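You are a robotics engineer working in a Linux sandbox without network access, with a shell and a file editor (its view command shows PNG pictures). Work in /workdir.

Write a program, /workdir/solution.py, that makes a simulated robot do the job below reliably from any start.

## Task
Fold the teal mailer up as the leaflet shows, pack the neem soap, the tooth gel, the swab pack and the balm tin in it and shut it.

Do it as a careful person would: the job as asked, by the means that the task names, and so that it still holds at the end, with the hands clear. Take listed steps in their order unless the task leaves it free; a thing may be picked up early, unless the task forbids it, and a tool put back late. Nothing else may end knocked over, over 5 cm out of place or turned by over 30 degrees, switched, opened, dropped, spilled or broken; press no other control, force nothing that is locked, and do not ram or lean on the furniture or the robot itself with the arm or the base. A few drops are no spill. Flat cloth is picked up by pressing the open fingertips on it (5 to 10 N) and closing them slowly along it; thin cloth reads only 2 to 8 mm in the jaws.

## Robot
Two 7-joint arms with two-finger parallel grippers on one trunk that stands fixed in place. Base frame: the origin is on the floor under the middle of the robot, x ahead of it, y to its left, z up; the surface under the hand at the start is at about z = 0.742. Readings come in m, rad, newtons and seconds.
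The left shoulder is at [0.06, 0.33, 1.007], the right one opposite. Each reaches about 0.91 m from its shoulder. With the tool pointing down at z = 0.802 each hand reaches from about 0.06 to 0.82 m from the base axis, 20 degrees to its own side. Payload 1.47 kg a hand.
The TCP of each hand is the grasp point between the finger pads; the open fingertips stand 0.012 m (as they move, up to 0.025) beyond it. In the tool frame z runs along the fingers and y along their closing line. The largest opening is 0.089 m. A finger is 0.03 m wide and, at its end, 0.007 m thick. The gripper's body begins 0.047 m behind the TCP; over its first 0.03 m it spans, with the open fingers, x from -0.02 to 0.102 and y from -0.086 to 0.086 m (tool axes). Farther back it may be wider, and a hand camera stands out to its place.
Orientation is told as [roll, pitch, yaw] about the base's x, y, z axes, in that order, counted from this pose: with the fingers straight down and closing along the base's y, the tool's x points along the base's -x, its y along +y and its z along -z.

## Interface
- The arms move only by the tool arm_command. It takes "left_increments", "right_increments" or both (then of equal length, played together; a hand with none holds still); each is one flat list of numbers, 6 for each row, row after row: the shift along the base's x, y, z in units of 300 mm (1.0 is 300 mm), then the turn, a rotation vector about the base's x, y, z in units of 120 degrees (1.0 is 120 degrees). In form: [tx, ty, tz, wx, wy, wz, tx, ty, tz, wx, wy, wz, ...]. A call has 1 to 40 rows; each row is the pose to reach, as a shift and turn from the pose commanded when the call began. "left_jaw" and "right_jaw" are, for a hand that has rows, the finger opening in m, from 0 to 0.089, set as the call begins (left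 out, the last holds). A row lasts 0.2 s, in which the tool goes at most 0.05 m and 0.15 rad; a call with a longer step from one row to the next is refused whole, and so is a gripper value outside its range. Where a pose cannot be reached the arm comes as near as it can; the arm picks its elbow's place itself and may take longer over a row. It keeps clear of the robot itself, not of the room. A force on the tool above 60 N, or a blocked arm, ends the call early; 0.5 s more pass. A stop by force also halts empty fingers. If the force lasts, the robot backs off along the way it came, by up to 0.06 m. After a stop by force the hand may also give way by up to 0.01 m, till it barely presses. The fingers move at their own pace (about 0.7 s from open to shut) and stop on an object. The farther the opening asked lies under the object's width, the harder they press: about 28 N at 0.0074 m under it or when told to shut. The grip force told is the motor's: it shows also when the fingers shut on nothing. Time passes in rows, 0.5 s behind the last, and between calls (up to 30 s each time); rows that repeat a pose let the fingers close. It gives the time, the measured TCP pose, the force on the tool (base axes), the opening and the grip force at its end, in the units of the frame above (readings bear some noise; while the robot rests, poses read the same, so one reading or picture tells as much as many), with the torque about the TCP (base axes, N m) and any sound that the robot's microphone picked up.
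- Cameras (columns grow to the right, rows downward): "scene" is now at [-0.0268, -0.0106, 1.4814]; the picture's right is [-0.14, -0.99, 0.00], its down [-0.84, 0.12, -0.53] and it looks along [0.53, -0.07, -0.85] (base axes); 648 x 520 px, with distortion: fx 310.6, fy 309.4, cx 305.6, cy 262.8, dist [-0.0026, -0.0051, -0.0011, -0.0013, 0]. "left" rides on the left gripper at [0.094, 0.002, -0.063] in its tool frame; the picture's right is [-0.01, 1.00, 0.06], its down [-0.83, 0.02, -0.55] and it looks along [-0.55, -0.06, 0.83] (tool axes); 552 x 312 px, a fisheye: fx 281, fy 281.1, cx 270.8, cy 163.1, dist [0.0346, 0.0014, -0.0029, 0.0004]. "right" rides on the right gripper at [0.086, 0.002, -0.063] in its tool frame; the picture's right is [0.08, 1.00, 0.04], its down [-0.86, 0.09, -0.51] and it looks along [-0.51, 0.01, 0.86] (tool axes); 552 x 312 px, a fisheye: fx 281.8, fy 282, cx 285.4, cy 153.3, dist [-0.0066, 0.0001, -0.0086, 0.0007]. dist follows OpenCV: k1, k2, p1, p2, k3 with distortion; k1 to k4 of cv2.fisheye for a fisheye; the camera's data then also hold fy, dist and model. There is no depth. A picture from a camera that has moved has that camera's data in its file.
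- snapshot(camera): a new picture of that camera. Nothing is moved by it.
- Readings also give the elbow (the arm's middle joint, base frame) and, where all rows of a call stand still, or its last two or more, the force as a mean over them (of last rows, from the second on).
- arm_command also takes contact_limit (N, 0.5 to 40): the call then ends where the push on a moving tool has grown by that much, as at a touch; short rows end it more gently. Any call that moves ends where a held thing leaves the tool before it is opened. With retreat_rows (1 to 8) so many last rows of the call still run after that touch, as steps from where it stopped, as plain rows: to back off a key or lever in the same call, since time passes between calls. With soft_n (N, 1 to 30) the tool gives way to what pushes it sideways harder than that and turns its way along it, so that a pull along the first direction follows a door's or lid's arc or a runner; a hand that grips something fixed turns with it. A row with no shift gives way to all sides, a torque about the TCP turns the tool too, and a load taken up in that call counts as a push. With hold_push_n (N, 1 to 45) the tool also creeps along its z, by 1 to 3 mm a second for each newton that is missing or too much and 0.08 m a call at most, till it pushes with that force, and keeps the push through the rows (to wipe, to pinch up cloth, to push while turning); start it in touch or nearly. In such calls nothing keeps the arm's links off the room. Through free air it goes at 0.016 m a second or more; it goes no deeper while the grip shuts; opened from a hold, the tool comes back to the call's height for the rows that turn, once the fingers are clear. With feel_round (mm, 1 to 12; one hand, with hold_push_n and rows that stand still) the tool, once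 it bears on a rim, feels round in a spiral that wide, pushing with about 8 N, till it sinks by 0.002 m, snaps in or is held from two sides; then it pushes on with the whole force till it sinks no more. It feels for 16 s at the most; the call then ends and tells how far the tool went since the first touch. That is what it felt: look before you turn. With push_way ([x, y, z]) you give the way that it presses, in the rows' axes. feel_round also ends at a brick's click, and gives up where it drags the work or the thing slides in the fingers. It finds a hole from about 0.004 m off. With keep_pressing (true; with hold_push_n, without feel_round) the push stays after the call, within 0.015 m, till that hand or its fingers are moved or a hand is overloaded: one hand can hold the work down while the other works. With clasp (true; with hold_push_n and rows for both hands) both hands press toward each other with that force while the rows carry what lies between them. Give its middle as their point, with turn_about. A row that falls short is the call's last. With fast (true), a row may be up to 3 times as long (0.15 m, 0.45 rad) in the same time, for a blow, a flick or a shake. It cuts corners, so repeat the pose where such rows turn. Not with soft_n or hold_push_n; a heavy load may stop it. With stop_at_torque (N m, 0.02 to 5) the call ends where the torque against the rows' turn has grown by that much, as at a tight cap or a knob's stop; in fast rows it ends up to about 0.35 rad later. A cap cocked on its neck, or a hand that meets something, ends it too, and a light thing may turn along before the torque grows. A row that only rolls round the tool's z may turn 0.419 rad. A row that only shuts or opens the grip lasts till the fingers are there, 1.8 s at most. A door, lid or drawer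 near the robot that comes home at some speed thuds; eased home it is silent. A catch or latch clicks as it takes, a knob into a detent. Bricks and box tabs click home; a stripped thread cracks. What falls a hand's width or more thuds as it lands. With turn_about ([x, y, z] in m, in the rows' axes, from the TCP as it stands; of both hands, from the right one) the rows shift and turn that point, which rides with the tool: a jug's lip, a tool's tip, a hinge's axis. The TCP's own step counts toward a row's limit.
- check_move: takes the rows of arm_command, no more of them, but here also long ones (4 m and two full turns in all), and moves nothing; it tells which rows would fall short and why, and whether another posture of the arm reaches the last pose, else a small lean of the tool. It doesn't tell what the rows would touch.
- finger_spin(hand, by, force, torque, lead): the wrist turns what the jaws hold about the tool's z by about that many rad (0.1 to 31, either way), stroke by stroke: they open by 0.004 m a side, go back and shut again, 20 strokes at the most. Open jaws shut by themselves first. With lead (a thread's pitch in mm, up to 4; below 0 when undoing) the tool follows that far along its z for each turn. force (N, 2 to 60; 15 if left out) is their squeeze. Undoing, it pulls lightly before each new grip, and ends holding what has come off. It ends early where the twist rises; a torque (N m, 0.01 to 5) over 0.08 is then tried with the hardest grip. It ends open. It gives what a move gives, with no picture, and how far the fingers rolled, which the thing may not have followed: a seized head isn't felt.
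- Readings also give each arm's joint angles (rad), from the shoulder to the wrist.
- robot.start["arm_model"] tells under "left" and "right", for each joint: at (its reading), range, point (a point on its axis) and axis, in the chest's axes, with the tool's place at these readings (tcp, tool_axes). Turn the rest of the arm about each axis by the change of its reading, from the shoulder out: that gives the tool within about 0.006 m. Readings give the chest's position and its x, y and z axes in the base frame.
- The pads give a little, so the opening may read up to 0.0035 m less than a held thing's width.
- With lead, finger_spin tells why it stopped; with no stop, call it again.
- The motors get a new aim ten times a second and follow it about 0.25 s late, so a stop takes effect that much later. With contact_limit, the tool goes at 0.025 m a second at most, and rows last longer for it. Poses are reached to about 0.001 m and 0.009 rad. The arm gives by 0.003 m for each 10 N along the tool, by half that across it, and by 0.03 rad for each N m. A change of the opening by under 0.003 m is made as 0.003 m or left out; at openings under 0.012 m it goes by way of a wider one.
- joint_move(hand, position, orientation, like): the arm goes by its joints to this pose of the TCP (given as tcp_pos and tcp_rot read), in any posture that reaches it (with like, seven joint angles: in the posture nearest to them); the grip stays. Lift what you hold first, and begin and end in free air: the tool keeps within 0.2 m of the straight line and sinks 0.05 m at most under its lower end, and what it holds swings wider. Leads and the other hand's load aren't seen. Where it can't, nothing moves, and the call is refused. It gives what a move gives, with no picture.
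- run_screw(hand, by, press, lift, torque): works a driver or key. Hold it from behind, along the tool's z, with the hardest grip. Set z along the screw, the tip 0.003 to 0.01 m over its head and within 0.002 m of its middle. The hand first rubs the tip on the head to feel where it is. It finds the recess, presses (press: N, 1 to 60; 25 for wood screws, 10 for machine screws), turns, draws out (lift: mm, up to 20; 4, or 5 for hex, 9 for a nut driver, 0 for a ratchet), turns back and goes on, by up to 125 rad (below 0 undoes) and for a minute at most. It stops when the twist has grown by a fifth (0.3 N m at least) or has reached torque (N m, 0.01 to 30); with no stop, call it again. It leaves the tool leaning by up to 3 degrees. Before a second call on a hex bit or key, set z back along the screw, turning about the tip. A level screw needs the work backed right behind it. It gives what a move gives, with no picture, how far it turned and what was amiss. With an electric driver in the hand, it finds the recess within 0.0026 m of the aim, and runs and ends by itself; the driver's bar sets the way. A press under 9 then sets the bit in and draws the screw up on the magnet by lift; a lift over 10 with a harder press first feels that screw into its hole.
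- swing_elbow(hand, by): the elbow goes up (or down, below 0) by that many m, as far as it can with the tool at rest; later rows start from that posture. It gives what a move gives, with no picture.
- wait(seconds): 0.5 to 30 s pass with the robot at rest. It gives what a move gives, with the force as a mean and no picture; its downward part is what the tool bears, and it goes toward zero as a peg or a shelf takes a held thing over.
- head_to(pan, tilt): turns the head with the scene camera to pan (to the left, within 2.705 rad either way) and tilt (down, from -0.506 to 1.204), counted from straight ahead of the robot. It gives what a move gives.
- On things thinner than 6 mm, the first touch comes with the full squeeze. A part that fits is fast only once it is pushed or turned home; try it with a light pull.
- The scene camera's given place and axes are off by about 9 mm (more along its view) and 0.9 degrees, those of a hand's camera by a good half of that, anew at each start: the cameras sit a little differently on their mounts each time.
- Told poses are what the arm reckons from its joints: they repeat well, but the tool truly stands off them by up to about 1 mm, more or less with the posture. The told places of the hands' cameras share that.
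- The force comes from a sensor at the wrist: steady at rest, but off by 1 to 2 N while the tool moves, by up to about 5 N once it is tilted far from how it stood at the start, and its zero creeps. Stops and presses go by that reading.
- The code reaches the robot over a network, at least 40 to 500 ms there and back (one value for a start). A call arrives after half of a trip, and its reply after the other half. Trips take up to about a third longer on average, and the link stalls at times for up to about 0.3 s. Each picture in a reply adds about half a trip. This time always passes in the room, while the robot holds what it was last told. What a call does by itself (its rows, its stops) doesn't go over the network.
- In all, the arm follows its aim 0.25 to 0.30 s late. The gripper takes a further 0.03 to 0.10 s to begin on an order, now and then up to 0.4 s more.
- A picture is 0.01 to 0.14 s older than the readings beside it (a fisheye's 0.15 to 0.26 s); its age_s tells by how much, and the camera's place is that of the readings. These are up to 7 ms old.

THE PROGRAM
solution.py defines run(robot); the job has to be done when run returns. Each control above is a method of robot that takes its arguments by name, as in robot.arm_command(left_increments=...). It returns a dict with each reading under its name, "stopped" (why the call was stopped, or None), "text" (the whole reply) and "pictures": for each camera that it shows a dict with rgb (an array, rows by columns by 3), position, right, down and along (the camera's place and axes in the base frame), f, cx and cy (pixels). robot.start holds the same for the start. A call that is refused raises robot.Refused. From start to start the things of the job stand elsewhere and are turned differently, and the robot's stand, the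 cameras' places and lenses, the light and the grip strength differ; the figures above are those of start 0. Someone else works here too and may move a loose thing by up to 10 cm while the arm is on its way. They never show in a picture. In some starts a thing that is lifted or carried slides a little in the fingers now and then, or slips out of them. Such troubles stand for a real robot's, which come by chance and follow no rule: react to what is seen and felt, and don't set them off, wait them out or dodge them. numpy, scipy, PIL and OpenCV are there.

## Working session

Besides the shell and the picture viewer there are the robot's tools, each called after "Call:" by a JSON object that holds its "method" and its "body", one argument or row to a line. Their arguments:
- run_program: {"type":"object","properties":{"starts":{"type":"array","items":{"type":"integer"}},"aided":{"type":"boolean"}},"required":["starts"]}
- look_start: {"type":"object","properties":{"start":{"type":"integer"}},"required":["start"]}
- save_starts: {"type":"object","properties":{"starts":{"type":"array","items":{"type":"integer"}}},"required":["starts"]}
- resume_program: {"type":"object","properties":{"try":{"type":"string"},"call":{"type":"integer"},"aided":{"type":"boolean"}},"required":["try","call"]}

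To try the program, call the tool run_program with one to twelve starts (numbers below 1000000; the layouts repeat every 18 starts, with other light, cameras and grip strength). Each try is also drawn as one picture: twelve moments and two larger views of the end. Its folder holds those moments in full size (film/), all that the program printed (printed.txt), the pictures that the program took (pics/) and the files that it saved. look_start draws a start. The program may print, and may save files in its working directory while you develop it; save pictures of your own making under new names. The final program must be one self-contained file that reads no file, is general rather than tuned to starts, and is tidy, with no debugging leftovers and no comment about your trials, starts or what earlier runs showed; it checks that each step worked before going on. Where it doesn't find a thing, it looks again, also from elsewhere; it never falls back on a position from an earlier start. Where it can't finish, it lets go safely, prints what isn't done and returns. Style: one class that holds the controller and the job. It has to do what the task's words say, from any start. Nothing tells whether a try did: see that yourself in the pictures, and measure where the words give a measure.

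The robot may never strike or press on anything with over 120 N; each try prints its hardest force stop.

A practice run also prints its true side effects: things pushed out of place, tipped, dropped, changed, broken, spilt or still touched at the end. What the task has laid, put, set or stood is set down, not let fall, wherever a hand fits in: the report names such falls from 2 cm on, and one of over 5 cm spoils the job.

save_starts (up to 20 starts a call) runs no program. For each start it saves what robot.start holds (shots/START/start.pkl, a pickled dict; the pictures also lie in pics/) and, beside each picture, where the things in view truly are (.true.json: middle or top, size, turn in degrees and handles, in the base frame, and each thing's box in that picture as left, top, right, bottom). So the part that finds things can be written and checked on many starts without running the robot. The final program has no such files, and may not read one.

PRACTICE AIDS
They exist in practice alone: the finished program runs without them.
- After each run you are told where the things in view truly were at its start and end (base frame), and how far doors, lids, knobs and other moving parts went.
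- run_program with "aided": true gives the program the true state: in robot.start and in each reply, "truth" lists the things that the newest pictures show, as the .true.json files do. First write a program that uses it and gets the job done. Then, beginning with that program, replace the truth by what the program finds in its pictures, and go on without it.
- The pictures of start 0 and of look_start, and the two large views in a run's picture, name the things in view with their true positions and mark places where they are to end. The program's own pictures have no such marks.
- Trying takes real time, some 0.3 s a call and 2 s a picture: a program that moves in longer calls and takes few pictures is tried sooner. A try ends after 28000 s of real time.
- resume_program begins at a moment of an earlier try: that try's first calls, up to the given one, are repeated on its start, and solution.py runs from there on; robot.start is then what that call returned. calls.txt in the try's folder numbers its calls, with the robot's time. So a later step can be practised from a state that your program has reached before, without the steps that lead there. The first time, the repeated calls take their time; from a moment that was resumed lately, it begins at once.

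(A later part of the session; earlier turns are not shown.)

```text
truly, at the start (base frame, m): teal mailer middle [0.522, -0.137, 0.746], turned -70.0 degrees; neem soap middle [0.527, 0.197, 0.755], turned -113.0 degrees; teal mailer inside top [0.526, -0.136, 0.747], turned -70.0 degrees; tooth gel middle [0.425, -0.309, 0.754], turned 147.0 degrees; swab pack middle [0.48, 0.288, 0.754], turned 142.0 degrees; balm tin middle [0.476, -0.411, 0.753], turned 56.0 degrees; teal mailer left inner wall middle [0.462, 0.03, 0.746], turned to 0.0 degrees (shut 90.0, open 0.0); teal mailer left wall top middle [0.471, 0.005, 0.746], turned to 0.0 degrees (shut 90.0, open 0.0); teal mailer left outer wall middle [0.48, -0.021, 0.746], turned to -0.0 degrees (shut 90.0, open 0.0); teal mailer left back ear middle [0.553, -0.001, 0.746], turned to 0.0 degrees (shut 90.0, open 0.0); teal mailer left front ear middle [0.411, -0.052, 0.746], turned to -0.0 degrees (shut 90.0, open 0.0); teal mailer left lid wing middle [0.631, 0.013, 0.746], turned to 0.0 degrees (shut 90.0, open 0.0); teal mailer right front ear middle [0.491, -0.273, 0.746], turned to -0.0 degrees (shut 90.0, open 0.0); teal mailer front wall middle [0.45, -0.163, 0.746], turned to -0.0 degrees (shut 90.0, open 0.0); teal mailer back wall middle [0.595, -0.111, 0.746], turned to -0.0 degrees (shut 90.0, open 0.0); teal mailer lid middle [0.666, -0.085, 0.746], turned to -0.0 degrees (shut 90.0, open 0.0)
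truly, at the end (base frame, m): teal mailer middle [0.476, 0.0, 0.746], turned -88.0 degrees; balm tin middle [0.464, -0.051, 0.756], turned 159.0 degrees; teal mailer left wall top middle [0.473, 0.095, 0.795], turned to 92.3 degrees (shut 90.0, open 0.0); teal mailer right wall top middle [0.478, -0.095, 0.795], turned to 91.0 degrees (shut 90.0, open 0.0); teal mailer right front ear middle [0.448, -0.096, 0.769], turned to 89.4 degrees (shut 90.0, open 0.0); teal mailer left lid wing middle [0.47, 0.087, 0.794], turned to 89.7 degrees (shut 90.0, open 0.0); teal mailer right lid wing middle [0.475, -0.088, 0.794], turned to 88.0 degrees (shut 90.0, open 0.0); teal mailer left outer wall middle [0.473, 0.098, 0.771], turned to 89.4 degrees (shut 90.0, open 0.0); teal mailer right outer wall middle [0.478, -0.099, 0.771], turned to 89.4 degrees (shut 90.0, open 0.0); teal mailer right inner wall middle [0.478, -0.091, 0.771], turned to 88.2 degrees (shut 90.0, open 0.0)
truly, parts that move: teal mailer left inner wall turns from 90 (shut) to 0 (open) degrees: 0 at the start, 0 to 108.6 on the way, 86.9 at the end; teal mailer left wall top turns from 90 (shut) to 0 (open) degrees: 0 at the start, -0.2 to 98.3 on the way, 92.3 at the end; teal mailer left outer wall turns from 90 (shut) to 0 (open) degrees: -0 at the start, -0.1 to 90.6 on the way, 89.4 at the end; teal mailer left back ear turns from 90 (shut) to 0 (open) degrees: 0 at the start, -39.6 to 154 on the way, 89.4 at the end; teal mailer left front ear turns from 90 (shut) to 0 (open) degrees: -0 at the start, -16 to 154.2 on the way, 89.4 at the end; teal mailer left lid wing turns from 90 (shut) to 0 (open) degrees: 0 at the start, 0 to 153.6 on the way, 89.7 at the end; teal mailer right front ear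 turns from 90 (shut) to 0 (open) degrees: -0 at the start, -16 to 154.6 on the way, 89.4 at the end; teal mailer front wall turns from 90 (shut) to 0 (open) degrees: -0 at the start, -0 to 141.8 on the way, 89.4 at the end

start 10: the program ran to its end; ended at 1537 s after 711 calls; force stops 0; side effects: none; picture: runs/067_start10/film.png
truly, at the start (base frame, m): teal mailer middle [0.495, -0.023, 0.742], turned -108.0 degrees; neem soap middle [0.632, 0.183, 0.75], turned 157.0 degrees; teal mailer inside top [0.499, -0.025, 0.744], turned -108.0 degrees; tooth gel middle [0.448, -0.344, 0.752], turned 131.0 degrees; swab pack middle [0.538, -0.39, 0.75], turned -88.0 degrees; balm tin middle [0.464, 0.22, 0.75], turned 68.0 degrees; teal mailer left inner wall middle [0.552, 0.146, 0.742], turned to 0.0 degrees (shut 90.0, open 0.0); teal mailer left front ear middle [0.461, 0.112, 0.742], turned to -0.0 degrees (shut 90.0, open 0.0); teal mailer left wall top middle [0.543, 0.12, 0.742], turned to 0.0 degrees (shut 90.0, open 0.0); teal mailer left outer wall middle [0.534, 0.093, 0.742], turned to -0.0 degrees (shut 90.0, open 0.0); teal mailer left back ear middle [0.604, 0.064, 0.742], turned to 0.0 degrees (shut 90.0, open 0.0); teal mailer front wall middle [0.423, 0.001, 0.742], turned to -0.0 degrees (shut 90.0, open 0.0); teal mailer right inner wall middle [0.439, -0.192, 0.742], turned to 0.0 degrees (shut 90.0, open 0.0); teal mailer left lid wing middle [0.674, 0.027, 0.742], turned to 0.0 degrees (shut 90.0, open 0.0); teal mailer right wall top middle [0.448, -0.166, 0.742], turned to 0.0 degrees (shut 90.0, open 0.0); teal mailer back wall middle [0.569, -0.048, 0.742], turned to -0.0 degrees (shut 90.0, open 0.0)
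truly, at the end (base frame, m): teal mailer inside top [0.477, -0.003, 0.744], turned -87.0 degrees; balm tin middle [0.46, -0.053, 0.753], turned -32.0 degrees; teal mailer right wall top middle [0.477, -0.098, 0.791], turned to 90.6 degrees (shut 90.0, open 0.0); teal mailer left wall top middle [0.469, 0.092, 0.791], turned to 92.5 degrees (shut 90.0, open 0.0); teal mailer right front ear middle [0.447, -0.1, 0.766], turned to 89.4 degrees (shut 90.0, open 0.0); teal mailer right lid wing middle [0.474, -0.09, 0.791], turned to 90.1 degrees (shut 90.0, open 0.0); teal mailer left lid wing middle [0.466, 0.083, 0.791], turned to 92.3 degrees (shut 90.0, open 0.0); teal mailer right outer wall middle [0.477, -0.102, 0.767], turned to 89.4 degrees (shut 90.0, open 0.0); teal mailer left outer wall middle [0.469, 0.095, 0.767], turned to 89.4 degrees (shut 90.0, open 0.0)
truly, parts that move: teal mailer left inner wall turns from 90 (shut) to 0 (open) degrees: 0 at the start, 0 to 108.5 on the way, 86.6 at the end; teal mailer left front ear turns from 90 (shut) to 0 (open) degrees: -0 at the start, -11.4 to 155.6 on the way, 89.4 at the end; teal mailer left wall top turns from 90 (shut) to 0 (open) degrees: 0 at the start, -0.2 to 98.8 on the way, 92.5 at the end; teal mailer left outer wall turns from 90 (shut) to 0 (open) degrees: -0 at the start, -0 to 90.6 on the way, 89.4 at the end; teal mailer left back ear turns from 90 (shut) to 0 (open) degrees: 0 at the start, -33.2 to 153.5 on the way, 89.4 at the end; teal mailer front wall turns from 90 (shut) to 0 (open) degrees: -0 at the start, -0 to 140 on the way, 89.4 at the end; teal mailer right inner wall turns from 90 (shut) to 0 (open) degrees: 0 at the start, 0 to 106.8 on the way, 88.6 at the end; teal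 mailer left lid wing turns from 90 (shut) to 0 (open) degrees: 0 at the start, 0 to 155.2 on the way, 92.3 at the end

start 11: the program ran to its end; ended at 1145 s after 599 calls; force stops 0; side effects: none; picture: runs/067_start11/film.png
truly, at the start (base frame, m): teal mailer middle [0.612, 0.01, 0.746], turned 114.0 degrees; neem soap middle [0.496, 0.353, 0.754], turned 29.0 degrees; teal mailer inside top [0.609, 0.009, 0.747], turned 114.0 degrees; tooth gel middle [0.605, 0.283, 0.754], turned 81.0 degrees; swab pack middle [0.683, -0.278, 0.753], turned 5.0 degrees; balm tin middle [0.51, -0.364, 0.753], turned -120.0 degrees; teal mailer left lid wing middle [0.515, -0.148, 0.746], turned to 0.0 degrees (shut 90.0, open 0.0); teal mailer left back ear middle [0.592, -0.128, 0.746], turned to 0.0 degrees (shut 90.0, open 0.0); teal mailer tuck flap middle [0.408, -0.082, 0.746], turned to -0.0 degrees (shut 90.0, open 0.0); teal mailer lid middle [0.473, -0.052, 0.746], turned to -0.0 degrees (shut 90.0, open 0.0); teal mailer left inner wall middle [0.686, -0.152, 0.746], turned to 0.0 degrees (shut 90.0, open 0.0); teal mailer left wall top middle [0.674, -0.127, 0.746], turned to 0.0 degrees (shut 90.0, open 0.0); teal mailer back wall middle [0.542, -0.022, 0.746], turned to -0.0 degrees (shut 90.0, open 0.0); teal mailer left outer wall middle [0.663, -0.102, 0.746], turned to -0.0 degrees (shut 90.0, open 0.0); teal mailer right lid wing middle [0.429, 0.042, 0.746], turned to 0.0 degrees (shut 90.0, open 0.0); teal mailer right back ear middle [0.495, 0.086, 0.746], turned to 0.0 degrees (shut 90.0, open 0.0)
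truly, at the end (base frame, m): teal mailer inside top [0.508, -0.004, 0.747], turned -90.0 degrees; teal mailer right wall top middle [0.505, -0.099, 0.795], turned to 93.1 degrees (shut 90.0, open 0.0); teal mailer left wall top middle [0.503, 0.092, 0.795], turned to 92.3 degrees (shut 90.0, open 0.0); teal mailer right outer wall middle [0.505, -0.102, 0.771], turned to 89.4 degrees (shut 90.0, open 0.0); teal mailer left outer wall middle [0.503, 0.095, 0.771], turned to 89.4 degrees (shut 90.0, open 0.0); teal mailer right inner wall middle [0.505, -0.095, 0.771], turned to 86.0 degrees (shut 90.0, open 0.0); teal mailer right lid wing middle [0.505, -0.091, 0.775], turned to 88.7 degrees (shut 90.0, open 0.0); teal mailer left inner wall middle [0.503, 0.088, 0.771], turned to 86.9 degrees (shut 90.0, open 0.0); teal mailer left lid wing middle [0.504, 0.083, 0.775], turned to 90.3 degrees (shut 90.0, open 0.0)
truly, parts that move: teal mailer left lid wing turns from 90 (shut) to 0 (open) degrees: 0 at the start, 0 to 153 on the way, 90.3 at the end; teal mailer left back ear turns from 90 (shut) to 0 (open) degrees: 0 at the start, -58.9 to 156.5 on the way, 89.4 at the end; teal mailer tuck flap turns from 90 (shut) to 0 (open) degrees: -0 at the start, -0 to 141.8 on the way, 88 at the end; teal mailer lid turns from 90 (shut) to 0 (open) degrees: -0 at the start, -4.1 to 91.5 on the way, 91.5 at the end; teal mailer left inner wall turns from 90 (shut) to 0 (open) degrees: 0 at the start, 0 to 108.1 on the way, 86.9 at the end; teal mailer left wall top turns from 90 (shut) to 0 (open) degrees: 0 at the start, -0.2 to 98.3 on the way, 92.3 at the end; teal mailer back wall turns from 90 (shut) to 0 (open) degrees: -0 at the start, -0.2 to 156.2 on the way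, 91.1 at the end; teal mailer left outer wall turns from 90 (shut) to 0 (open) degrees: -0 at the start, -0.1 to 90.6 on the way, 89.4 at the end

start 12: the program ran to its end; ended at 1365 s after 623 calls; force stops 0; side effects: none; picture: runs/067_start12/film.png
truly, at the start (base frame, m): teal mailer middle [0.55, 0.161, 0.733], turned 116.0 degrees; neem soap middle [0.695, -0.256, 0.742], turned 142.0 degrees; teal mailer inside top [0.546, 0.159, 0.734], turned 116.0 degrees; tooth gel middle [0.731, 0.343, 0.741], turned 76.0 degrees; swab pack middle [0.578, -0.114, 0.74], turned 166.0 degrees; balm tin middle [0.543, 0.393, 0.741], turned -124.0 degrees; teal mailer right outer wall middle [0.496, 0.272, 0.733], turned to 0.0 degrees (shut 90.0, open 0.0); teal mailer right wall top middle [0.484, 0.297, 0.733], turned to 0.0 degrees (shut 90.0, open 0.0); teal mailer right back ear middle [0.431, 0.234, 0.733], turned to 0.0 degrees (shut 90.0, open 0.0); teal mailer right inner wall middle [0.472, 0.321, 0.733], turned to 0.0 degrees (shut 90.0, open 0.0); teal mailer right front ear middle [0.567, 0.3, 0.733], turned to -0.0 degrees (shut 90.0, open 0.0); teal mailer right lid wing middle [0.366, 0.188, 0.733], turned to 0.0 degrees (shut 90.0, open 0.0); teal mailer back wall middle [0.48, 0.127, 0.733], turned to -0.0 degrees (shut 90.0, open 0.0); teal mailer front wall middle [0.619, 0.194, 0.733], turned to -0.0 degrees (shut 90.0, open 0.0); teal mailer lid middle [0.413, 0.095, 0.733], turned to -0.0 degrees (shut 90.0, open 0.0); teal mailer tuck flap middle [0.348, 0.063, 0.733], turned to -0.0 degrees (shut 90.0, open 0.0)
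truly, at the end (base frame, m): teal mailer inside top [0.48, -0.001, 0.734], turned -89.0 degrees; teal mailer right wall top middle [0.478, -0.097, 0.782], turned to 92.3 degrees (shut 90.0, open 0.0); teal mailer left wall top middle [0.475, 0.094, 0.782], turned to 92.3 degrees (shut 90.0, open 0.0); teal mailer right front ear middle [0.448, -0.097, 0.756], turned to 89.4 degrees (shut 90.0, open 0.0); teal mailer right outer wall middle [0.478, -0.1, 0.758], turned to 89.4 degrees (shut 90.0, open 0.0); teal mailer left outer wall middle [0.475, 0.097, 0.758], turned to 89.4 degrees (shut 90.0, open 0.0); teal mailer right inner wall middle [0.478, -0.093, 0.758], turned to 86.8 degrees (shut 90.0, open 0.0); teal mailer right lid wing middle [0.478, -0.088, 0.762], turned to 90.4 degrees (shut 90.0, open 0.0); teal mailer left inner wall middle [0.475, 0.09, 0.758], turned to 86.8 degrees (shut 90.0, open 0.0); teal mailer left lid wing middle [0.475, 0.086, 0.762], turned to 89.6 degrees (shut 90.0, open 0.0)
truly, parts that move: teal mailer right outer wall turns from 90 (shut) to 0 (open) degrees: 0 at the start, 0 to 90.6 on the way, 89.4 at the end; teal mailer right wall top turns from 90 (shut) to 0 (open) degrees: 0 at the start, 0 to 98.1 on the way, 92.3 at the end; teal mailer right back ear turns from 90 (shut) to 0 (open) degrees: 0 at the start, -55.2 to 158.6 on the way, 89.4 at the end; teal mailer right inner wall turns from 90 (shut) to 0 (open) degrees: 0 at the start, 0 to 109.2 on the way, 86.8 at the end; teal mailer right front ear turns from 90 (shut) to 0 (open) degrees: -0 at the start, -27.1 to 152.8 on the way, 89.4 at the end; teal mailer right lid wing turns from 90 (shut) to 0 (open) degrees: 0 at the start, -15 to 154.9 on the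 way, 90.4 at the end; teal mailer back wall turns from 90 (shut) to 0 (open) degrees: -0 at the start, -0 to 155.9 on the way, 91.1 at the end; teal mailer front wall turns from 90 (shut) to 0 (open) degrees: -0 at the start, -0 to 145.9 on the way, 89.4 at the end

start 13: the program ran to its end; ended at 1323 s after 740 calls; force stops 0; side effects: none; picture: runs/067_start13/film.png
truly, at the start (base frame, m): teal mailer middle [0.48, -0.024, 0.735], turned -108.0 degrees; neem soap middle [0.618, -0.244, 0.743], turned 148.0 degrees; teal mailer inside top [0.484, -0.026, 0.736], turned -108.0 degrees; tooth gel middle [0.555, -0.364, 0.743], turned -101.0 degrees; swab pack middle [0.497, 0.342, 0.742], turned -28.0 degrees; balm tin middle [0.385, 0.348, 0.743], turned -64.0 degrees; teal mailer right inner wall middle [0.424, -0.194, 0.735], turned to 0.0 degrees (shut 90.0, open 0.0); teal mailer right wall top middle [0.433, -0.168, 0.735], turned to 0.0 degrees (shut 90.0, open 0.0); teal mailer right outer wall middle [0.442, -0.141, 0.735], turned to 0.0 degrees (shut 90.0, open 0.0); teal mailer right back ear middle [0.515, -0.16, 0.735], turned to 0.0 degrees (shut 90.0, open 0.0); teal mailer right front ear middle [0.371, -0.112, 0.735], turned to -0.0 degrees (shut 90.0, open 0.0); teal mailer right lid wing middle [0.593, -0.172, 0.735], turned to 0.0 degrees (shut 90.0, open 0.0); teal mailer back wall middle [0.553, -0.049, 0.735], turned to -0.0 degrees (shut 90.0, open 0.0); teal mailer left front ear middle [0.445, 0.111, 0.735], turned to -0.0 degrees (shut 90.0, open 0.0); teal mailer front wall middle [0.407, 0.0, 0.735], turned to 0.0 degrees (shut 90.0, open 0.0); teal mailer lid middle [0.625, -0.072, 0.735], turned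 to -0.0 degrees (shut 90.0, open 0.0)
truly, at the end (base frame, m): teal mailer middle [0.451, -0.001, 0.735], turned -86.0 degrees; neem soap middle [0.478, 0.044, 0.746], turned -86.0 degrees; teal mailer inside top [0.455, -0.001, 0.736], turned -86.0 degrees; tooth gel middle [0.435, 0.033, 0.746], turned -88.0 degrees; balm tin middle [0.447, -0.054, 0.746], turned -164.0 degrees; teal mailer left lid wing middle [0.445, 0.085, 0.803], turned to 91.5 degrees (shut 90.0, open 0.0); teal mailer right lid wing middle [0.457, -0.088, 0.803], turned to 90.3 degrees (shut 90.0, open 0.0); teal mailer left wall top middle [0.444, 0.094, 0.784], turned to 89.3 degrees (shut 90.0, open 0.0); teal mailer right wall top middle [0.457, -0.096, 0.784], turned to 91.6 degrees (shut 90.0, open 0.0); teal mailer left outer wall middle [0.444, 0.097, 0.76], turned to 89.4 degrees (shut 90.0, open 0.0); teal mailer right outer wall middle [0.457, -0.1, 0.76], turned to 89.4 degrees (shut 90.0, open 0.0); teal mailer left inner wall middle [0.445, 0.09, 0.76], turned to 89.9 degrees (shut 90.0, open 0.0); teal mailer right inner wall middle [0.457, -0.093, 0.76], turned to 87.6 degrees (shut 90.0, open 0.0); teal mailer tuck flap middle [0.408, -0.005, 0.833], turned to 80.9 degrees (shut 90.0, open 0.0)
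truly, parts that move: teal mailer right inner wall turns from 90 (shut) to 0 (open) degrees: 0 at the start, 0 to 109 on the way, 87.6 at the end; teal mailer right wall top turns from 90 (shut) to 0 (open) degrees: 0 at the start, 0 to 98.4 on the way, 91.6 at the end; teal mailer right outer wall turns from 90 (shut) to 0 (open) degrees: 0 at the start, 0 to 90.5 on the way, 89.4 at the end; teal mailer right back ear turns from 90 (shut) to 0 (open) degrees: 0 at the start, -27.5 to 155.5 on the way, 89.4 at the end; teal mailer right front ear turns from 90 (shut) to 0 (open) degrees: -0 at the start, -20.9 to 151.7 on the way, 89.4 at the end; teal mailer right lid wing turns from 90 (shut) to 0 (open) degrees: 0 at the start, -14.5 to 152.4 on the way, 90.3 at the end; teal mailer back wall turns from 90 (shut) to 0 (open) degrees: -0 at the start, -0 to 148.9 on the way, 90.7 at the end; teal mailer left front ear turns from 90 (shut) to 0 (open) degrees: -0 at the start, -20.9 to 152.1 on the way, 89.4 at the end

start 16: the program ran to its end; ended at 1121 s after 622 calls; force stops 0; side effects: none; picture: runs/067_start16/film.png
truly, at the start (base frame, m): teal mailer middle [0.57, 0.069, 0.735], turned -100.0 degrees; neem soap middle [0.456, 0.369, 0.743], turned 65.0 degrees; teal mailer inside top [0.574, 0.068, 0.737], turned -100.0 degrees; tooth gel middle [0.424, 0.23, 0.744], turned -103.0 degrees; swab pack middle [0.59, -0.329, 0.743], turned -176.0 degrees; balm tin middle [0.573, -0.268, 0.743], turned -89.0 degrees; teal mailer left front ear middle [0.515, 0.197, 0.735], turned to -0.0 degrees (shut 90.0, open 0.0); teal mailer front wall middle [0.494, 0.081, 0.735], turned to -0.0 degrees (shut 90.0, open 0.0);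 teal mailer right front ear middle [0.476, -0.035, 0.735], turned to -0.0 degrees (shut 90.0, open 0.0); teal mailer right inner wall middle [0.541, -0.107, 0.735], turned to 0.0 degrees (shut 90.0, open 0.0); teal mailer left outer wall middle [0.591, 0.19, 0.735], turned to -0.0 degrees (shut 90.0, open 0.0); teal mailer right wall top middle [0.545, -0.08, 0.735], turned to 0.0 degrees (shut 90.0, open 0.0); teal mailer left wall top middle [0.595, 0.217, 0.735], turned to 0.0 degrees (shut 90.0, open 0.0); teal mailer right outer wall middle [0.55, -0.053, 0.735], turned to -0.0 degrees (shut 90.0, open 0.0); teal mailer left inner wall middle [0.6, 0.244, 0.735], turned to 0.0 degrees (shut 90.0, open 0.0); teal mailer left back ear middle [0.664, 0.172, 0.735], turned to 0.0 degrees (shut 90.0, open 0.0)
truly, at the end (base frame, m): teal mailer inside top [0.477, -0.001, 0.737], turned -88.0 degrees; teal mailer right wall top middle [0.476, -0.097, 0.784], turned to 92.3 degrees (shut 90.0, open 0.0); teal mailer left wall top middle [0.47, 0.094, 0.784], turned to 92.2 degrees (shut 90.0, open 0.0); teal mailer right outer wall middle [0.476, -0.1, 0.76], turned to 89.4 degrees (shut 90.0, open 0.0); teal mailer left outer wall middle [0.47, 0.097, 0.76], turned to 89.4 degrees (shut 90.0, open 0.0); teal mailer right inner wall middle [0.475, -0.093, 0.76], turned to 86.9 degrees (shut 90.0, open 0.0); teal mailer right lid wing middle [0.476, -0.088, 0.765], turned to 91.1 degrees (shut 90.0, open 0.0); teal mailer left inner wall middle [0.47, 0.09, 0.76], turned to 86.9 degrees (shut 90.0, open 0.0); teal mailer left lid wing middle [0.471, 0.085, 0.765], turned to 91.0 degrees (shut 90.0, open 0.0)
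truly, parts that move: teal mailer left front ear turns from 90 (shut) to 0 (open) degrees: -0 at the start, -20.9 to 151.8 on the way, 89.4 at the end; teal mailer front wall turns from 90 (shut) to 0 (open) degrees: -0 at the start, -0 to 143.6 on the way, 89.4 at the end; teal mailer right front ear turns from 90 (shut) to 0 (open) degrees: -0 at the start, -20.9 to 153.9 on the way, 89.4 at the end; teal mailer right inner wall turns from 90 (shut) to 0 (open) degrees: 0 at the start, 0 to 109 on the way, 86.9 at the end; teal mailer left outer wall turns from 90 (shut) to 0 (open) degrees: -0 at the start, -0 to 90.6 on the way, 89.4 at the end; teal mailer right wall top turns from 90 (shut) to 0 (open) degrees: 0 at the start, 0 to 98.2 on the way, 92.3 at the end; teal mailer left wall top turns from 90 (shut) to 0 (open) degrees: 0 at the start, -0.2 to 98 on the way, 92.2 at the end; teal mailer right outer wall turns from 90 (shut) to 0 (open) degrees: -0 at the start, -0 to 90.6 on the way, 89.4 at the end

start 17: the program ran to its end; ended at 1362 s after 715 calls; force stops 0; side effects: none; picture: runs/067_start17/film.png
truly, at the start (base frame, m): teal mailer middle [0.644, -0.086, 0.74], turned 128.0 degrees; neem soap middle [0.653, 0.184, 0.747], turned -1.0 degrees; teal mailer inside top [0.64, -0.088, 0.741], turned 128.0 degrees; tooth gel middle [0.514, 0.241, 0.748], turned 102.0 degrees; swab pack middle [0.555, -0.335, 0.747], turned 150.0 degrees; balm tin middle [0.396, -0.44, 0.747], turned 50.0 degrees; teal mailer right inner wall middle [0.534, 0.054, 0.74], turned to 0.0 degrees (shut 90.0, open 0.0); teal mailer right wall top middle [0.55, 0.033, 0.74], turned to 0.0 degrees (shut 90.0, open 0.0); teal mailer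 tuck flap middle [0.467, -0.224, 0.74], turned to -0.0 degrees (shut 90.0, open 0.0); teal mailer right outer wall middle [0.568, 0.011, 0.74], turned to -0.0 degrees (shut 90.0, open 0.0); teal mailer right back ear middle [0.511, -0.04, 0.74], turned to 0.0 degrees (shut 90.0, open 0.0); teal mailer lid middle [0.524, -0.18, 0.74], turned to -0.0 degrees (shut 90.0, open 0.0); teal mailer right front ear middle [0.631, 0.053, 0.74], turned to -0.0 degrees (shut 90.0, open 0.0); teal mailer left lid wing middle [0.587, -0.263, 0.74], turned to 0.0 degrees (shut 90.0, open 0.0); teal mailer right lid wing middle [0.458, -0.098, 0.74], turned to 0.0 degrees (shut 90.0, open 0.0); teal mailer back wall middle [0.583, -0.133, 0.74], turned to -0.0 degrees (shut 90.0, open 0.0)
truly, at the end (base frame, m): teal mailer inside top [0.487, -0.002, 0.741], turned -88.0 degrees; balm tin middle [0.469, -0.052, 0.75], turned 156.0 degrees; teal mailer right wall top middle [0.486, -0.097, 0.789], turned to 92.3 degrees (shut 90.0, open 0.0); teal mailer left wall top middle [0.481, 0.093, 0.789], turned to 92.3 degrees (shut 90.0, open 0.0); teal mailer right front ear middle [0.456, -0.098, 0.763], turned to 89.4 degrees (shut 90.0, open 0.0); teal mailer right lid wing middle [0.482, -0.089, 0.788], turned to 90.9 degrees (shut 90.0, open 0.0); teal mailer left lid wing middle [0.478, 0.085, 0.788], turned to 90.1 degrees (shut 90.0, open 0.0); teal mailer right outer wall middle [0.486, -0.101, 0.764], turned to 89.4 degrees (shut 90.0, open 0.0); teal mailer left outer wall middle [0.481, 0.096, 0.764], turned to 89.4 degrees (shut 90.0, open 0.0); teal mailer right inner wall middle [0.486, -0.093, 0.764], turned to 86.8 degrees (shut 90.0, open 0.0); teal mailer left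 inner wall middle [0.481, 0.089, 0.764], turned to 86.8 degrees (shut 90.0, open 0.0)
truly, parts that move: teal mailer right inner wall turns from 90 (shut) to 0 (open) degrees: 0 at the start, 0 to 109.4 on the way, 86.8 at the end; teal mailer right wall top turns from 90 (shut) to 0 (open) degrees: 0 at the start, 0 to 98.7 on the way, 92.3 at the end; teal mailer tuck flap turns from 90 (shut) to 0 (open) degrees: -0 at the start, -0 to 138.6 on the way, 100.9 at the end; teal mailer right outer wall turns from 90 (shut) to 0 (open) degrees: -0 at the start, -0 to 90.6 on the way, 89.4 at the end; teal mailer right back ear turns from 90 (shut) to 0 (open) degrees: 0 at the start, -44.1 to 158.2 on the way, 89.4 at the end; teal mailer lid turns from 90 (shut) to 0 (open) degrees: -0 at the start, -3.6 to 91.5 on the way, 71.5 at the end; teal mailer right front ear turns from 90 (shut) to 0 (open) degrees: -0 at the start, -17.9 to 151.1 on the way, 89.4 at the end; teal mailer left lid wing turns from 90 (shut) to 0 (open) degrees: 0 at the start, 0 to 151.8 on the way, 90.1 at the end

start 20: the program ran to its end; ended at 1100 s after 584 calls; force stops 0; side effects: none; picture: runs/067_start20/film.png
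truly, at the start (base frame, m): teal mailer middle [0.529, 0.01, 0.75], turned -106.0 degrees; neem soap middle [0.625, 0.394, 0.759], turned 14.0 degrees; teal mailer inside top [0.532, 0.008, 0.752], turned -106.0 degrees; tooth gel middle [0.676, -0.256, 0.759], turned 121.0 degrees; swab pack middle [0.662, 0.295, 0.758], turned 154.0 degrees; balm tin middle [0.746, -0.18, 0.758], turned -5.0 degrees; teal mailer left front ear middle [0.489, 0.144, 0.75], turned to -0.0 degrees (shut 90.0, open 0.0); teal mailer left wall top middle [0.571, 0.154, 0.75], turned to 0.0 degrees (shut 90.0, open 0.0); teal mailer left inner wall middle [0.579, 0.18, 0.75], turned to 0.0 degrees (shut 90.0, open 0.0); teal mailer left outer wall middle [0.563, 0.128, 0.75], turned to -0.0 degrees (shut 90.0, open 0.0); teal mailer front wall middle [0.455, 0.031, 0.75], turned to -0.0 degrees (shut 90.0, open 0.0); teal mailer left back ear middle [0.634, 0.101, 0.75], turned to 0.0 degrees (shut 90.0, open 0.0); teal mailer right front ear middle [0.423, -0.082, 0.75], turned to -0.0 degrees (shut 90.0, open 0.0); teal mailer back wall middle [0.603, -0.012, 0.75], turned to -0.0 degrees (shut 90.0, open 0.0)
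truly, at the end (base frame, m): teal mailer inside top [0.478, -0.004, 0.752], turned -89.0 degrees; teal mailer right wall top middle [0.475, -0.099, 0.799], turned to 91.6 degrees (shut 90.0, open 0.0); teal mailer left wall top middle [0.472, 0.091, 0.8], turned to 90.1 degrees (shut 90.0, open 0.0); teal mailer right outer wall middle [0.475, -0.102, 0.775], turned to 89.4 degrees (shut 90.0, open 0.0); teal mailer left outer wall middle [0.472, 0.095, 0.775], turned to 89.4 degrees (shut 90.0, open 0.0); teal mailer right inner wall middle [0.475, -0.095, 0.775], turned to 87.6 degrees (shut 90.0, open 0.0); teal mailer right lid wing middle [0.475, -0.09, 0.78], turned to 93.4 degrees (shut 90.0, open 0.0); teal mailer left inner wall middle [0.472, 0.087, 0.775], turned to 89.0 degrees (shut 90.0, open 0.0); teal mailer left lid wing middle [0.473, 0.083, 0.78], turned to 89.3 degrees (shut 90.0, open 0.0)
truly, parts that move: teal mailer left front ear turns from 90 (shut) to 0 (open) degrees: -0 at the start, -26 to 152.2 on the way, 89.4 at the end; teal mailer left wall top turns from 90 (shut) to 0 (open) degrees: 0 at the start, -0.2 to 98.7 on the way, 90.1 at the end; teal mailer left inner wall turns from 90 (shut) to 0 (open) degrees: 0 at the start, 0 to 109.6 on the way, 89 at the end; teal mailer left outer wall turns from 90 (shut) to 0 (open) degrees: -0 at the start, -0.1 to 90.6 on the way, 89.4 at the end; teal mailer front wall turns from 90 (shut) to 0 (open) degrees: -0 at the start, -0 to 145.5 on the way, 89.4 at the end; teal mailer left back ear turns from 90 (shut) to 0 (open) degrees: 0 at the start, -61.9 to 157.6 on the way, 89.4 at the end; teal mailer right front ear turns from 90 (shut) to 0 (open) degrees: -0 at the start, -26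 to 153.6 on the way, 89.4 at the end; teal mailer back wall turns from 90 (shut) to 0 (open) degrees: -0 at the start, -0 to 157.2 on the way, 91.1 at the end

start 26: the program ran to its end; ended at 1109 s after 591 calls; force stops 0; side effects: none; picture: runs/067_start26/film.png
truly, at the start (base frame, m): teal mailer middle [0.424, -0.01, 0.748], turned -100.0 degrees; neem soap middle [0.438, 0.278, 0.756], turned 152.0 degrees; teal mailer inside top [0.428, -0.011, 0.749], turned -100.0 degrees; tooth gel middle [0.451, -0.266, 0.756], turned -178.0 degrees; swab pack middle [0.518, 0.429, 0.755], turned 98.0 degrees; balm tin middle [0.615, -0.248, 0.755], turned -75.0 degrees; teal mailer left inner wall middle [0.454, 0.166, 0.748], turned to 0.0 degrees (shut 90.0, open 0.0); teal mailer left wall top middle [0.449, 0.139, 0.748], turned to 0.0 degrees (shut 90.0, open 0.0); teal mailer left outer wall middle [0.445, 0.111, 0.748], turned to 0.0 degrees (shut 90.0, open 0.0); teal mailer left front ear middle [0.369, 0.119, 0.748], turned to -0.0 degrees (shut 90.0, open 0.0); teal mailer left back ear middle [0.518, 0.093, 0.748], turned to 0.0 degrees (shut 90.0, open 0.0); teal mailer front wall middle [0.348, 0.003, 0.748], turned to 0.0 degrees (shut 90.0, open 0.0); teal mailer right outer wall middle [0.403, -0.131, 0.748], turned to 0.0 degrees (shut 90.0, open 0.0); teal mailer right front ear middle [0.329, -0.113, 0.748], turned to -0.0 degrees (shut 90.0, open 0.0); teal mailer left lid wing middle [0.593, 0.067, 0.748], turned to 0.0 degrees (shut 90.0, open 0.0); teal mailer right wall top middle [0.398, -0.159, 0.748], turned to 0.0 degrees (shut 90.0, open 0.0)
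truly, at the end (base frame, m): teal mailer inside top [0.477, -0.001, 0.749], turned -88.0 degrees; teal mailer right wall top middle [0.476, -0.096, 0.797], turned to 92.4 degrees (shut 90.0, open 0.0); teal mailer left wall top middle [0.47, 0.094, 0.797], turned to 92.6 degrees (shut 90.0, open 0.0); teal mailer right outer wall middle [0.476, -0.1, 0.772], turned to 89.4 degrees (shut 90.0, open 0.0); teal mailer left outer wall middle [0.47, 0.097, 0.772], turned to 89.4 degrees (shut 90.0, open 0.0); teal mailer right inner wall middle [0.476, -0.093, 0.772], turned to 86.7 degrees (shut 90.0, open 0.0); teal mailer left inner wall middle [0.47, 0.09, 0.772], turned to 86.6 degrees (shut 90.0, open 0.0); teal mailer right lid wing middle [0.476, -0.088, 0.777], turned to 90.8 degrees (shut 90.0, open 0.0); teal mailer left lid wing middle [0.471, 0.086, 0.777], turned to 90.4 degrees (shut 90.0, open 0.0)
truly, parts that move: teal mailer left inner wall turns from 90 (shut) to 0 (open) degrees: 0 at the start, 0 to 109 on the way, 86.6 at the end; teal mailer left wall top turns from 90 (shut) to 0 (open) degrees: 0 at the start, -0.2 to 98.6 on the way, 92.6 at the end; teal mailer left outer wall turns from 90 (shut) to 0 (open) degrees: 0 at the start, -0.1 to 90.6 on the way, 89.4 at the end; teal mailer left front ear turns from 90 (shut) to 0 (open) degrees: -0 at the start, -24.5 to 153.4 on the way, 89.4 at the end; teal mailer left back ear turns from 90 (shut) to 0 (open) degrees: 0 at the start, -57.9 to 157.1 on the way, 89.4 at the end; teal mailer front wall turns from 90 (shut) to 0 (open) degrees: 0 at the start, 0 to 144.9 on the way, 89.4 at the end; teal mailer right outer wall turns from 90 (shut) to 0 (open) degrees: 0 at the start, 0 to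 90.6 on the way, 89.4 at the end; teal mailer right front ear turns from 90 (shut) to 0 (open) degrees: -0 at the start, -24.5 to 153.3 on the way, 89.4 at the end
```

```bash
cd /workdir && ./ls_ 12; for d in runs/067*; do echo $d $(grep -oE "LID=[0-9-]+" $d/log.txt | tail -4 | tr '\n' ' '); done
```

```text
== runs/067_start1 ## end call 600 t=1087
      1 LETGO the jaws did not take the tooth gel [fold_front:928, slide_to_brink:873, make_room:821, park:806, pick:738, squeeze:763]
      1 The mailer is folded, packed and shut.
== runs/067_start10 ## end call 711 t=1536
      1 LETGO the left hand met something on its way [fold_front:928, slide_to_brink:873, make_room:821, park:806, pick:737]
      5 LETGO the lid does not stay shut [shut_lid:1394]
      1 Stopped: the lid does not stay shut.  Not done: shutting the lid, taking the hands away.
== runs/067_start11 ## end call 599 t=1145
      1 The mailer is folded, packed and shut.
== runs/067_start12 ## end call 623 t=1365
      1 The mailer is folded, packed and shut.
== runs/067_start13 ## end call 740 t=1323
      1 LETGO stopped in row 7 (right hand): the held thing left the tool; the commanded pose is now the measured one [fold_front:928, slide_to_brink:873, mak
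      5 LETGO the lid does not stay shut [shut_lid:1394]
      1 Stopped: the lid does not stay shut.  Not done: shutting the lid, taking the hands away.
== runs/067_start16 ## end call 622 t=1121
      1 LETGO the lid does not stay shut [shut_lid:1394]
      1 The mailer is folded, packed and shut.
== runs/067_start17 ## end call 715 t=1362
      5 LETGO the lid does not stay shut [shut_lid:1394]
      1 Stopped: the lid does not stay shut.  Not done: shutting the lid, taking the hands away.
== runs/067_start20 ## end call 584 t=1100
      1 The mailer is folded, packed and shut.
== runs/067_start26 ## end call 591 t=1109
      1 The mailer is folded, packed and shut.
== runs/067_start4 ## end call 638 t=1438
      1 LETGO the lid does not stay shut [shut_lid:1394]
      1 The mailer is folded, packed and shut.
== runs/067_start7 ## end call 575 t=1104
      1 The mailer is folded, packed and shut.
== runs/067_start9 ## end call 638 t=1274
      1 LETGO the jaws did not take the neem soap [fold_front:928, slide_to_brink:873, make_room:821, park:806, pick:738, squeeze:763]
      1 LETGO the lid does not stay shut [shut_lid:1394]
      1 The mailer is folded, packed and shut.
runs/067_start1 LID=71 LID=75 LID=86 LID=92
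runs/067_start10 LID=92 LID=72 LID=92 LID=72
runs/067_start11 LID=67 LID=72 LID=84 LID=92
runs/067_start12 LID=71 LID=73 LID=75 LID=91
runs/067_start13 LID=75 LID=77 LID=84 LID=51
runs/067_start16 LID=72 LID=74 LID=77 LID=92
runs/067_start17 LID=91 LID=72 LID=92 LID=72
runs/067_start20 LID=71 LID=75 LID=86 LID=92
runs/067_start26 LID=72 LID=76 LID=89 LID=91
runs/067_start4 LID=92 LID=72 LID=92 LID=72
runs/067_start7 LID=71 LID=73 LID=84 LID=92
runs/067_start9 LID=91 LID=73 LID=91 LID=72
```

```bash
cd /workdir && for k in 1 4 10 13 16; do r=067_start$k; n=$(grep -m1 -E "^[0-9]+ tuck_lid" runs/$r/log.txt | cut -d' ' -f1); echo == $r $n; ./lx $r $((n+4)) $((n+36)) 150 | grep -vE "inspect|over_lid"; done
```

```text
== 067_start1 564
569 tuck_lid R[0,-37,120]w50 
570 tuck_lid R[0,-25,101]w50 
571 tuck_lid R[-0,-18,58]F[1,-2,2]w50g1 LID=73 TUCK=114
572 tuck_lid R[0,-19,65]F[2,-2,4]w51g3 LID=66 TUCK=109
573 tuck_lid R[-0,-23,63]F[0,0,3]w56g1 LID=71 TUCK=101
574 tuck_lid R[-0,-26,65]F[0,1,3]w62g1 
575 tuck_lid R[-0,-30,66]F[0,0,3]w68g1 LID=75
576 tuck_lid R[-0,-29,56]F[1,1,5]w69g2 LID=86 TUCK=93
577 tuck_lid R[229,0,125]w68 
578 tuck_lid L[-230,2,122]w56 
  locate 584 [474.7  -3] 1.9  [90, 86] 
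  locate 587 [474.9  -4. ] 1.4 85  [90] 
589 press_lid R[-0,-26,115]w40 
590 press_lid R[-0,-25,49]F[0,0,2]w40 LID=92 TUCK=88 STOP force on the tool change
591 press_lid R[-0,-25,49]w40 
592 press_lid R[230,-0,120]w40 
  locate 598 [475.4  -3] 1.7  [90, 86] 
## shut_lid call 598 t=1080
599 attempt joint R[392,-146,248]w89 
600 attempt joint L[-406,-123,247]w88 
## stand_back call 600 t=1087
The mailer is folded, packed and shut.
## part() call 600 t=1087
## end call 600 t=1087
== 067_start4 569
574 tuck_lid R[-0,-36,121]w50 
575 tuck_lid R[0,-24,102]w50 
576 tuck_lid R[-0,-18,57]F[1,-2,2]w50g1 LID=73 TUCK=114
577 tuck_lid R[-0,-19,65]F[2,-2,4]w51g3 LID=67 TUCK=109
578 tuck_lid R[0,-23,63]F[1,-1,3]w56g1 LID=71 TUCK=101
579 tuck_lid R[0,-27,63]F[1,-1,2]w62 M[1,0,1]y2t0 LID=74
580 tuck_lid R[0,-31,65]F[1,0,3]w68g1 LID=76
581 tuck_lid R[0,-31,53]F[1,0,4]w68 LID=91 TUCK=89
582 tuck_lid R[229,0,124]w68 LID=55 TUCK=81
583 tuck_lid L[-230,0,122]w56 
  locate 589 [473.8  -1] 2.4 err [-0.2 -0] -0.6 [90, 55] 
LETGO the lid does not stay shut ['shut_lid:1394']
590 release R[239,-5,123]w88 
591 let_go R[324,-8,194]w88 
592 release L[-242,6,124]F[0,-3,0]w88 
593 let_go L[-327,8,195]F[0,-3,0]w88 
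594 let_go joint R[392,-150,247]w88 
595 let_go joint L[-406,-117,247]w88 
the lid does not stay shut; trying again
  locate 601 [473.9  -1] 2.3 err [-0.1 -0] -0.7 [90, 55] 
602 tuck_lid joint L[-233,5,129]w88 
603 tuck_lid L[0,91,32]w56 
604 tuck_lid L[1,69,26]w56 
605 tuck_lid joint R[200,-45,169]w88 
  locate 606 [473.9  -1] 2.8 82 err [-0.1 -0] -0.2 [90] 
== 067_start10 560
565 tuck_lid R[-0,-36,121]w50 
566 tuck_lid R[-0,-25,102]w50 
567 tuck_lid R[-0,-18,58]F[0,0,3]w51g1 LID=69 TUCK=114
568 tuck_lid R[-0,-20,63]F[1,-1,3]w51g2 TUCK=108
569 tuck_lid R[0,-24,62]w56 LID=72 TUCK=101
570 tuck_lid R[-0,-27,63]F[1,1,3]w62 
571 tuck_lid R[-0,-30,66]F[1,0,3]w69g1 LID=74
572 tuck_lid R[-0,-32,54]F[1,0,4]w69g1 LID=91 TUCK=89
573 tuck_lid R[230,-0,125]w68 LID=54 TUCK=80
574 tuck_lid L[-230,0,122]w56 
  locate 580 [471.5  -2] 1.8 err [-0.5 -0] -0.2 [90, 54] 
LETGO the lid does not stay shut ['shut_lid:1394']
581 release R[240,-1,123]F[-4,2,-2]w88 
582 let_go R[325,-2,194]F[-5,2,-2]w88 
583 release L[-242,7,124]w88 
584 let_go L[-326,9,194]w88 
585 let_go joint R[393,-144,247]w88 
586 let_go joint L[-406,-118,247]w88 
the lid does not stay shut; trying again
  locate 592 [471.6  -2] 1.9 err [-0.4 -0] -0.1 [90, 54] 
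593 tuck_lid joint L[-233,5,130]w88 
594 tuck_lid L[1,90,32]w56 
595 tuck_lid L[0,68,26]w56 
596 tuck_lid joint R[200,-45,170]w88 
  locate 597 [470.2  -2] 1.9 82 err [ 0.2 -0] -0.1 [90] 
== 067_start13 569
574 tuck_lid R[-0,-36,122]w50 
575 tuck_lid R[-0,-24,103]w50 
576 tuck_lid R[-0,-18,58]F[1,-2,3]w50 LID=73 TUCK=114
577 tuck_lid R[-0,-19,64]F[1,-1,5]w51g4 LID=67 TUCK=108
578 tuck_lid R[-0,-23,63]F[0,0,3]w56g1 LID=71 TUCK=101
579 tuck_lid R[0,-27,63]F[1,0,2]w62 LID=74
580 tuck_lid R[-0,-30,65]F[0,0,3]w68g1 M[0,-1,1]y2t0 LID=76
581 tuck_lid R[-0,-31,54]F[0,1,4]w69g1 M[-1,-10,1]y2t0 LID=84 TUCK=96
582 tuck_lid R[229,0,125]w68 M[1,-12,1]y2t0 LID=50 TUCK=81
583 tuck_lid L[-230,1,122]w56 
  locate 589 [466.5  -2] 2.9 err [ 1.5 -0] -0.1 [90, 51] 
LETGO the lid does not stay shut ['shut_lid:1394']
590 release R[239,0,124]w88 
591 let_go R[324,-2,195]w88 
592 release L[-242,19,124]w89 
593 let_go L[-326,22,194]w89 
594 let_go joint R[389,-146,247]w88 
595 let_go joint L[-408,-106,247]w89 
the lid does not stay shut; trying again
  locate 601 [466.7  -2] 2.9 err [ 1.7 -0] -0.1 [90, 51] 
602 tuck_lid joint L[-233,5,130]w89 
603 tuck_lid L[1,91,33]w56 
604 tuck_lid L[1,68,26]w56 
605 tuck_lid joint R[200,-41,176]w88 
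  locate 606 [466.7  -2] 2.6 80 err [ 1.7 -0] -0.4 [90] 
== 067_start16 553
558 tuck_lid R[-0,-36,121]w50 
559 tuck_lid R[-0,-24,103]w50 
560 tuck_lid R[-0,-18,58]w50g1 LID=71 TUCK=114
561 tuck_lid R[-0,-20,64]F[0,0,2]w51g2 LID=68 TUCK=107
562 tuck_lid R[0,-23,63]F[0,2,2]w56g1 LID=71 TUCK=101
563 tuck_lid R[-0,-27,64]F[0,2,2]w62g1 
564 tuck_lid R[0,-30,66]F[0,2,2]w68g1 LID=75
565 tuck_lid R[-0,-30,55]F[0,2,4]w69g2 LID=88 TUCK=92
566 tuck_lid R[229,0,125]w68 LID=53 TUCK=80
567 tuck_lid L[-230,1,122]w56 
  locate 573 [472.7  -2] 1.0 err [-0.3 -0] -0.0 [90, 54] 
LETGO the lid does not stay shut ['shut_lid:1394']
574 release R[241,-1,124]w88 
575 let_go R[326,-1,195]w88 
576 release L[-240,3,123]w88 
577 let_go L[-326,4,194]w88 
578 let_go joint R[395,-139,247]w88 
579 let_go joint L[-404,-125,247]w88 
the lid does not stay shut; trying again
  locate 585 [472.8  -2] 1.0 err [-0.2 -0] 0.0 [90, 53] 
586 tuck_lid joint L[-233,5,130]w88 
587 tuck_lid L[1,90,32]w56 
588 tuck_lid L[1,68,26]w56 
589 tuck_lid joint R[199,-44,172]w88 
  locate 590 [472.1  -2] 1.3 82 err [ 0.1 -0] 0.3 [90] 
```

```bash
cd /workdir; for d in runs/06[1-7]*; do grep -q "## shut_lid" $d/log.txt && echo $d $(grep -oE "TUCK=[0-9-]+" $d/log.txt | tr '\n' ' ' | sed 's/TUCK=//g' | cut -c1-90) '|' $(grep -oE "LID=[0-9-]+" $d/log.txt | tail -1) clicks $(grep -E "(tuck|press)_lid.*click" $d/log.txt | wc -l); done
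```

```text
runs/061_start1 2 -0 136 85 80 90 81 | LID=17 clicks 0
runs/061_start2 2 -1 137 85 80 88 79 114 109 94 80 113 111 109 104 80 113 111 110 93 80 113 111 109 93 80 | LID=92 clicks 0
runs/061_start3 2 -1 136 84 80 90 78 114 112 109 99 80 113 111 109 94 102 88 | LID=92 clicks 0
runs/061_start6 2 -0 137 83 81 90 78 114 112 109 100 81 112 110 109 95 81 112 110 102 81 112 110 108 94 81 | LID=91 clicks 0
runs/061_start8 2 139 84 81 91 78 116 113 110 100 88 | LID=92 clicks 0
runs/066_start0 2 140 85 82 89 78 116 113 110 105 102 88 | LID=91 clicks 0
runs/066_start1 2 0 138 84 81 90 78 114 112 110 105 111 81 114 112 109 102 110 81 113 112 110 103 96 | LID=82 clicks 0
runs/066_start10 2 -1 138 85 81 91 77 113 111 107 81 114 112 106 81 114 111 107 81 113 111 101 81 113 110 1 | LID=47 clicks 0
runs/066_start14 2 -1 138 83 80 91 78 114 111 108 101 92 88 | LID=92 clicks 0
runs/066_start15 2 -0 138 84 81 91 78 114 112 110 104 88 | LID=92 clicks 0
runs/066_start16 2 -2 136 83 79 90 78 113 111 109 106 111 79 112 110 107 112 79 112 111 103 105 79 113 110 | LID=75 clicks 0
runs/066_start17 2 -1 138 84 80 91 78 113 111 109 107 113 81 113 110 107 113 81 113 110 107 113 81 112 110 | LID=46 clicks 0
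runs/066_start3 2 -1 137 84 80 90 78 76 114 112 109 112 80 113 110 108 101 93 88 | LID=92 clicks 0
runs/066_start4 2 -1 137 84 81 90 78 114 111 107 113 81 113 110 107 114 81 113 111 107 113 81 113 111 104 | LID=48 clicks 0
runs/067_start1 2 1 137 84 80 90 79 114 109 101 93 88 | LID=92 clicks 0
runs/067_start10 2 -0 136 84 80 91 77 114 108 101 89 80 113 106 100 88 101 88 101 88 101 88 101 88 101 | LID=72 clicks 0
runs/067_start11 2 0 2 142 85 83 91 77 115 110 102 95 88 | LID=92 clicks 0
runs/067_start12 2 -1 136 83 80 90 77 113 110 101 88 | LID=91 clicks 0
runs/067_start13 2 0 138 85 81 91 78 114 108 101 96 81 114 109 100 95 81 113 107 101 95 81 113 107 101 99 9 | LID=51 clicks 0
runs/067_start16 2 -0 138 84 81 90 78 114 107 101 92 80 113 106 101 99 88 | LID=92 clicks 0
runs/067_start17 2 139 85 81 91 78 113 106 101 88 101 88 101 88 101 88 101 88 101 88 101 | LID=72 clicks 0
runs/067_start20 2 1 138 85 81 90 78 113 106 102 93 88 | LID=92 clicks 0
runs/067_start26 2 0 138 85 81 90 78 114 110 102 91 88 | LID=91 clicks 0
runs/067_start4 2 -1 139 85 82 90 78 114 109 101 89 81 115 110 100 99 88 101 88 101 | LID=72 clicks 0
runs/067_start7 2 -0 137 84 80 90 78 114 108 102 95 88 | LID=92 clicks 0
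runs/067_start9 2 -0 137 84 80 90 77 112 106 101 100 88 101 88 101 88 101 | LID=72 clicks 0
```

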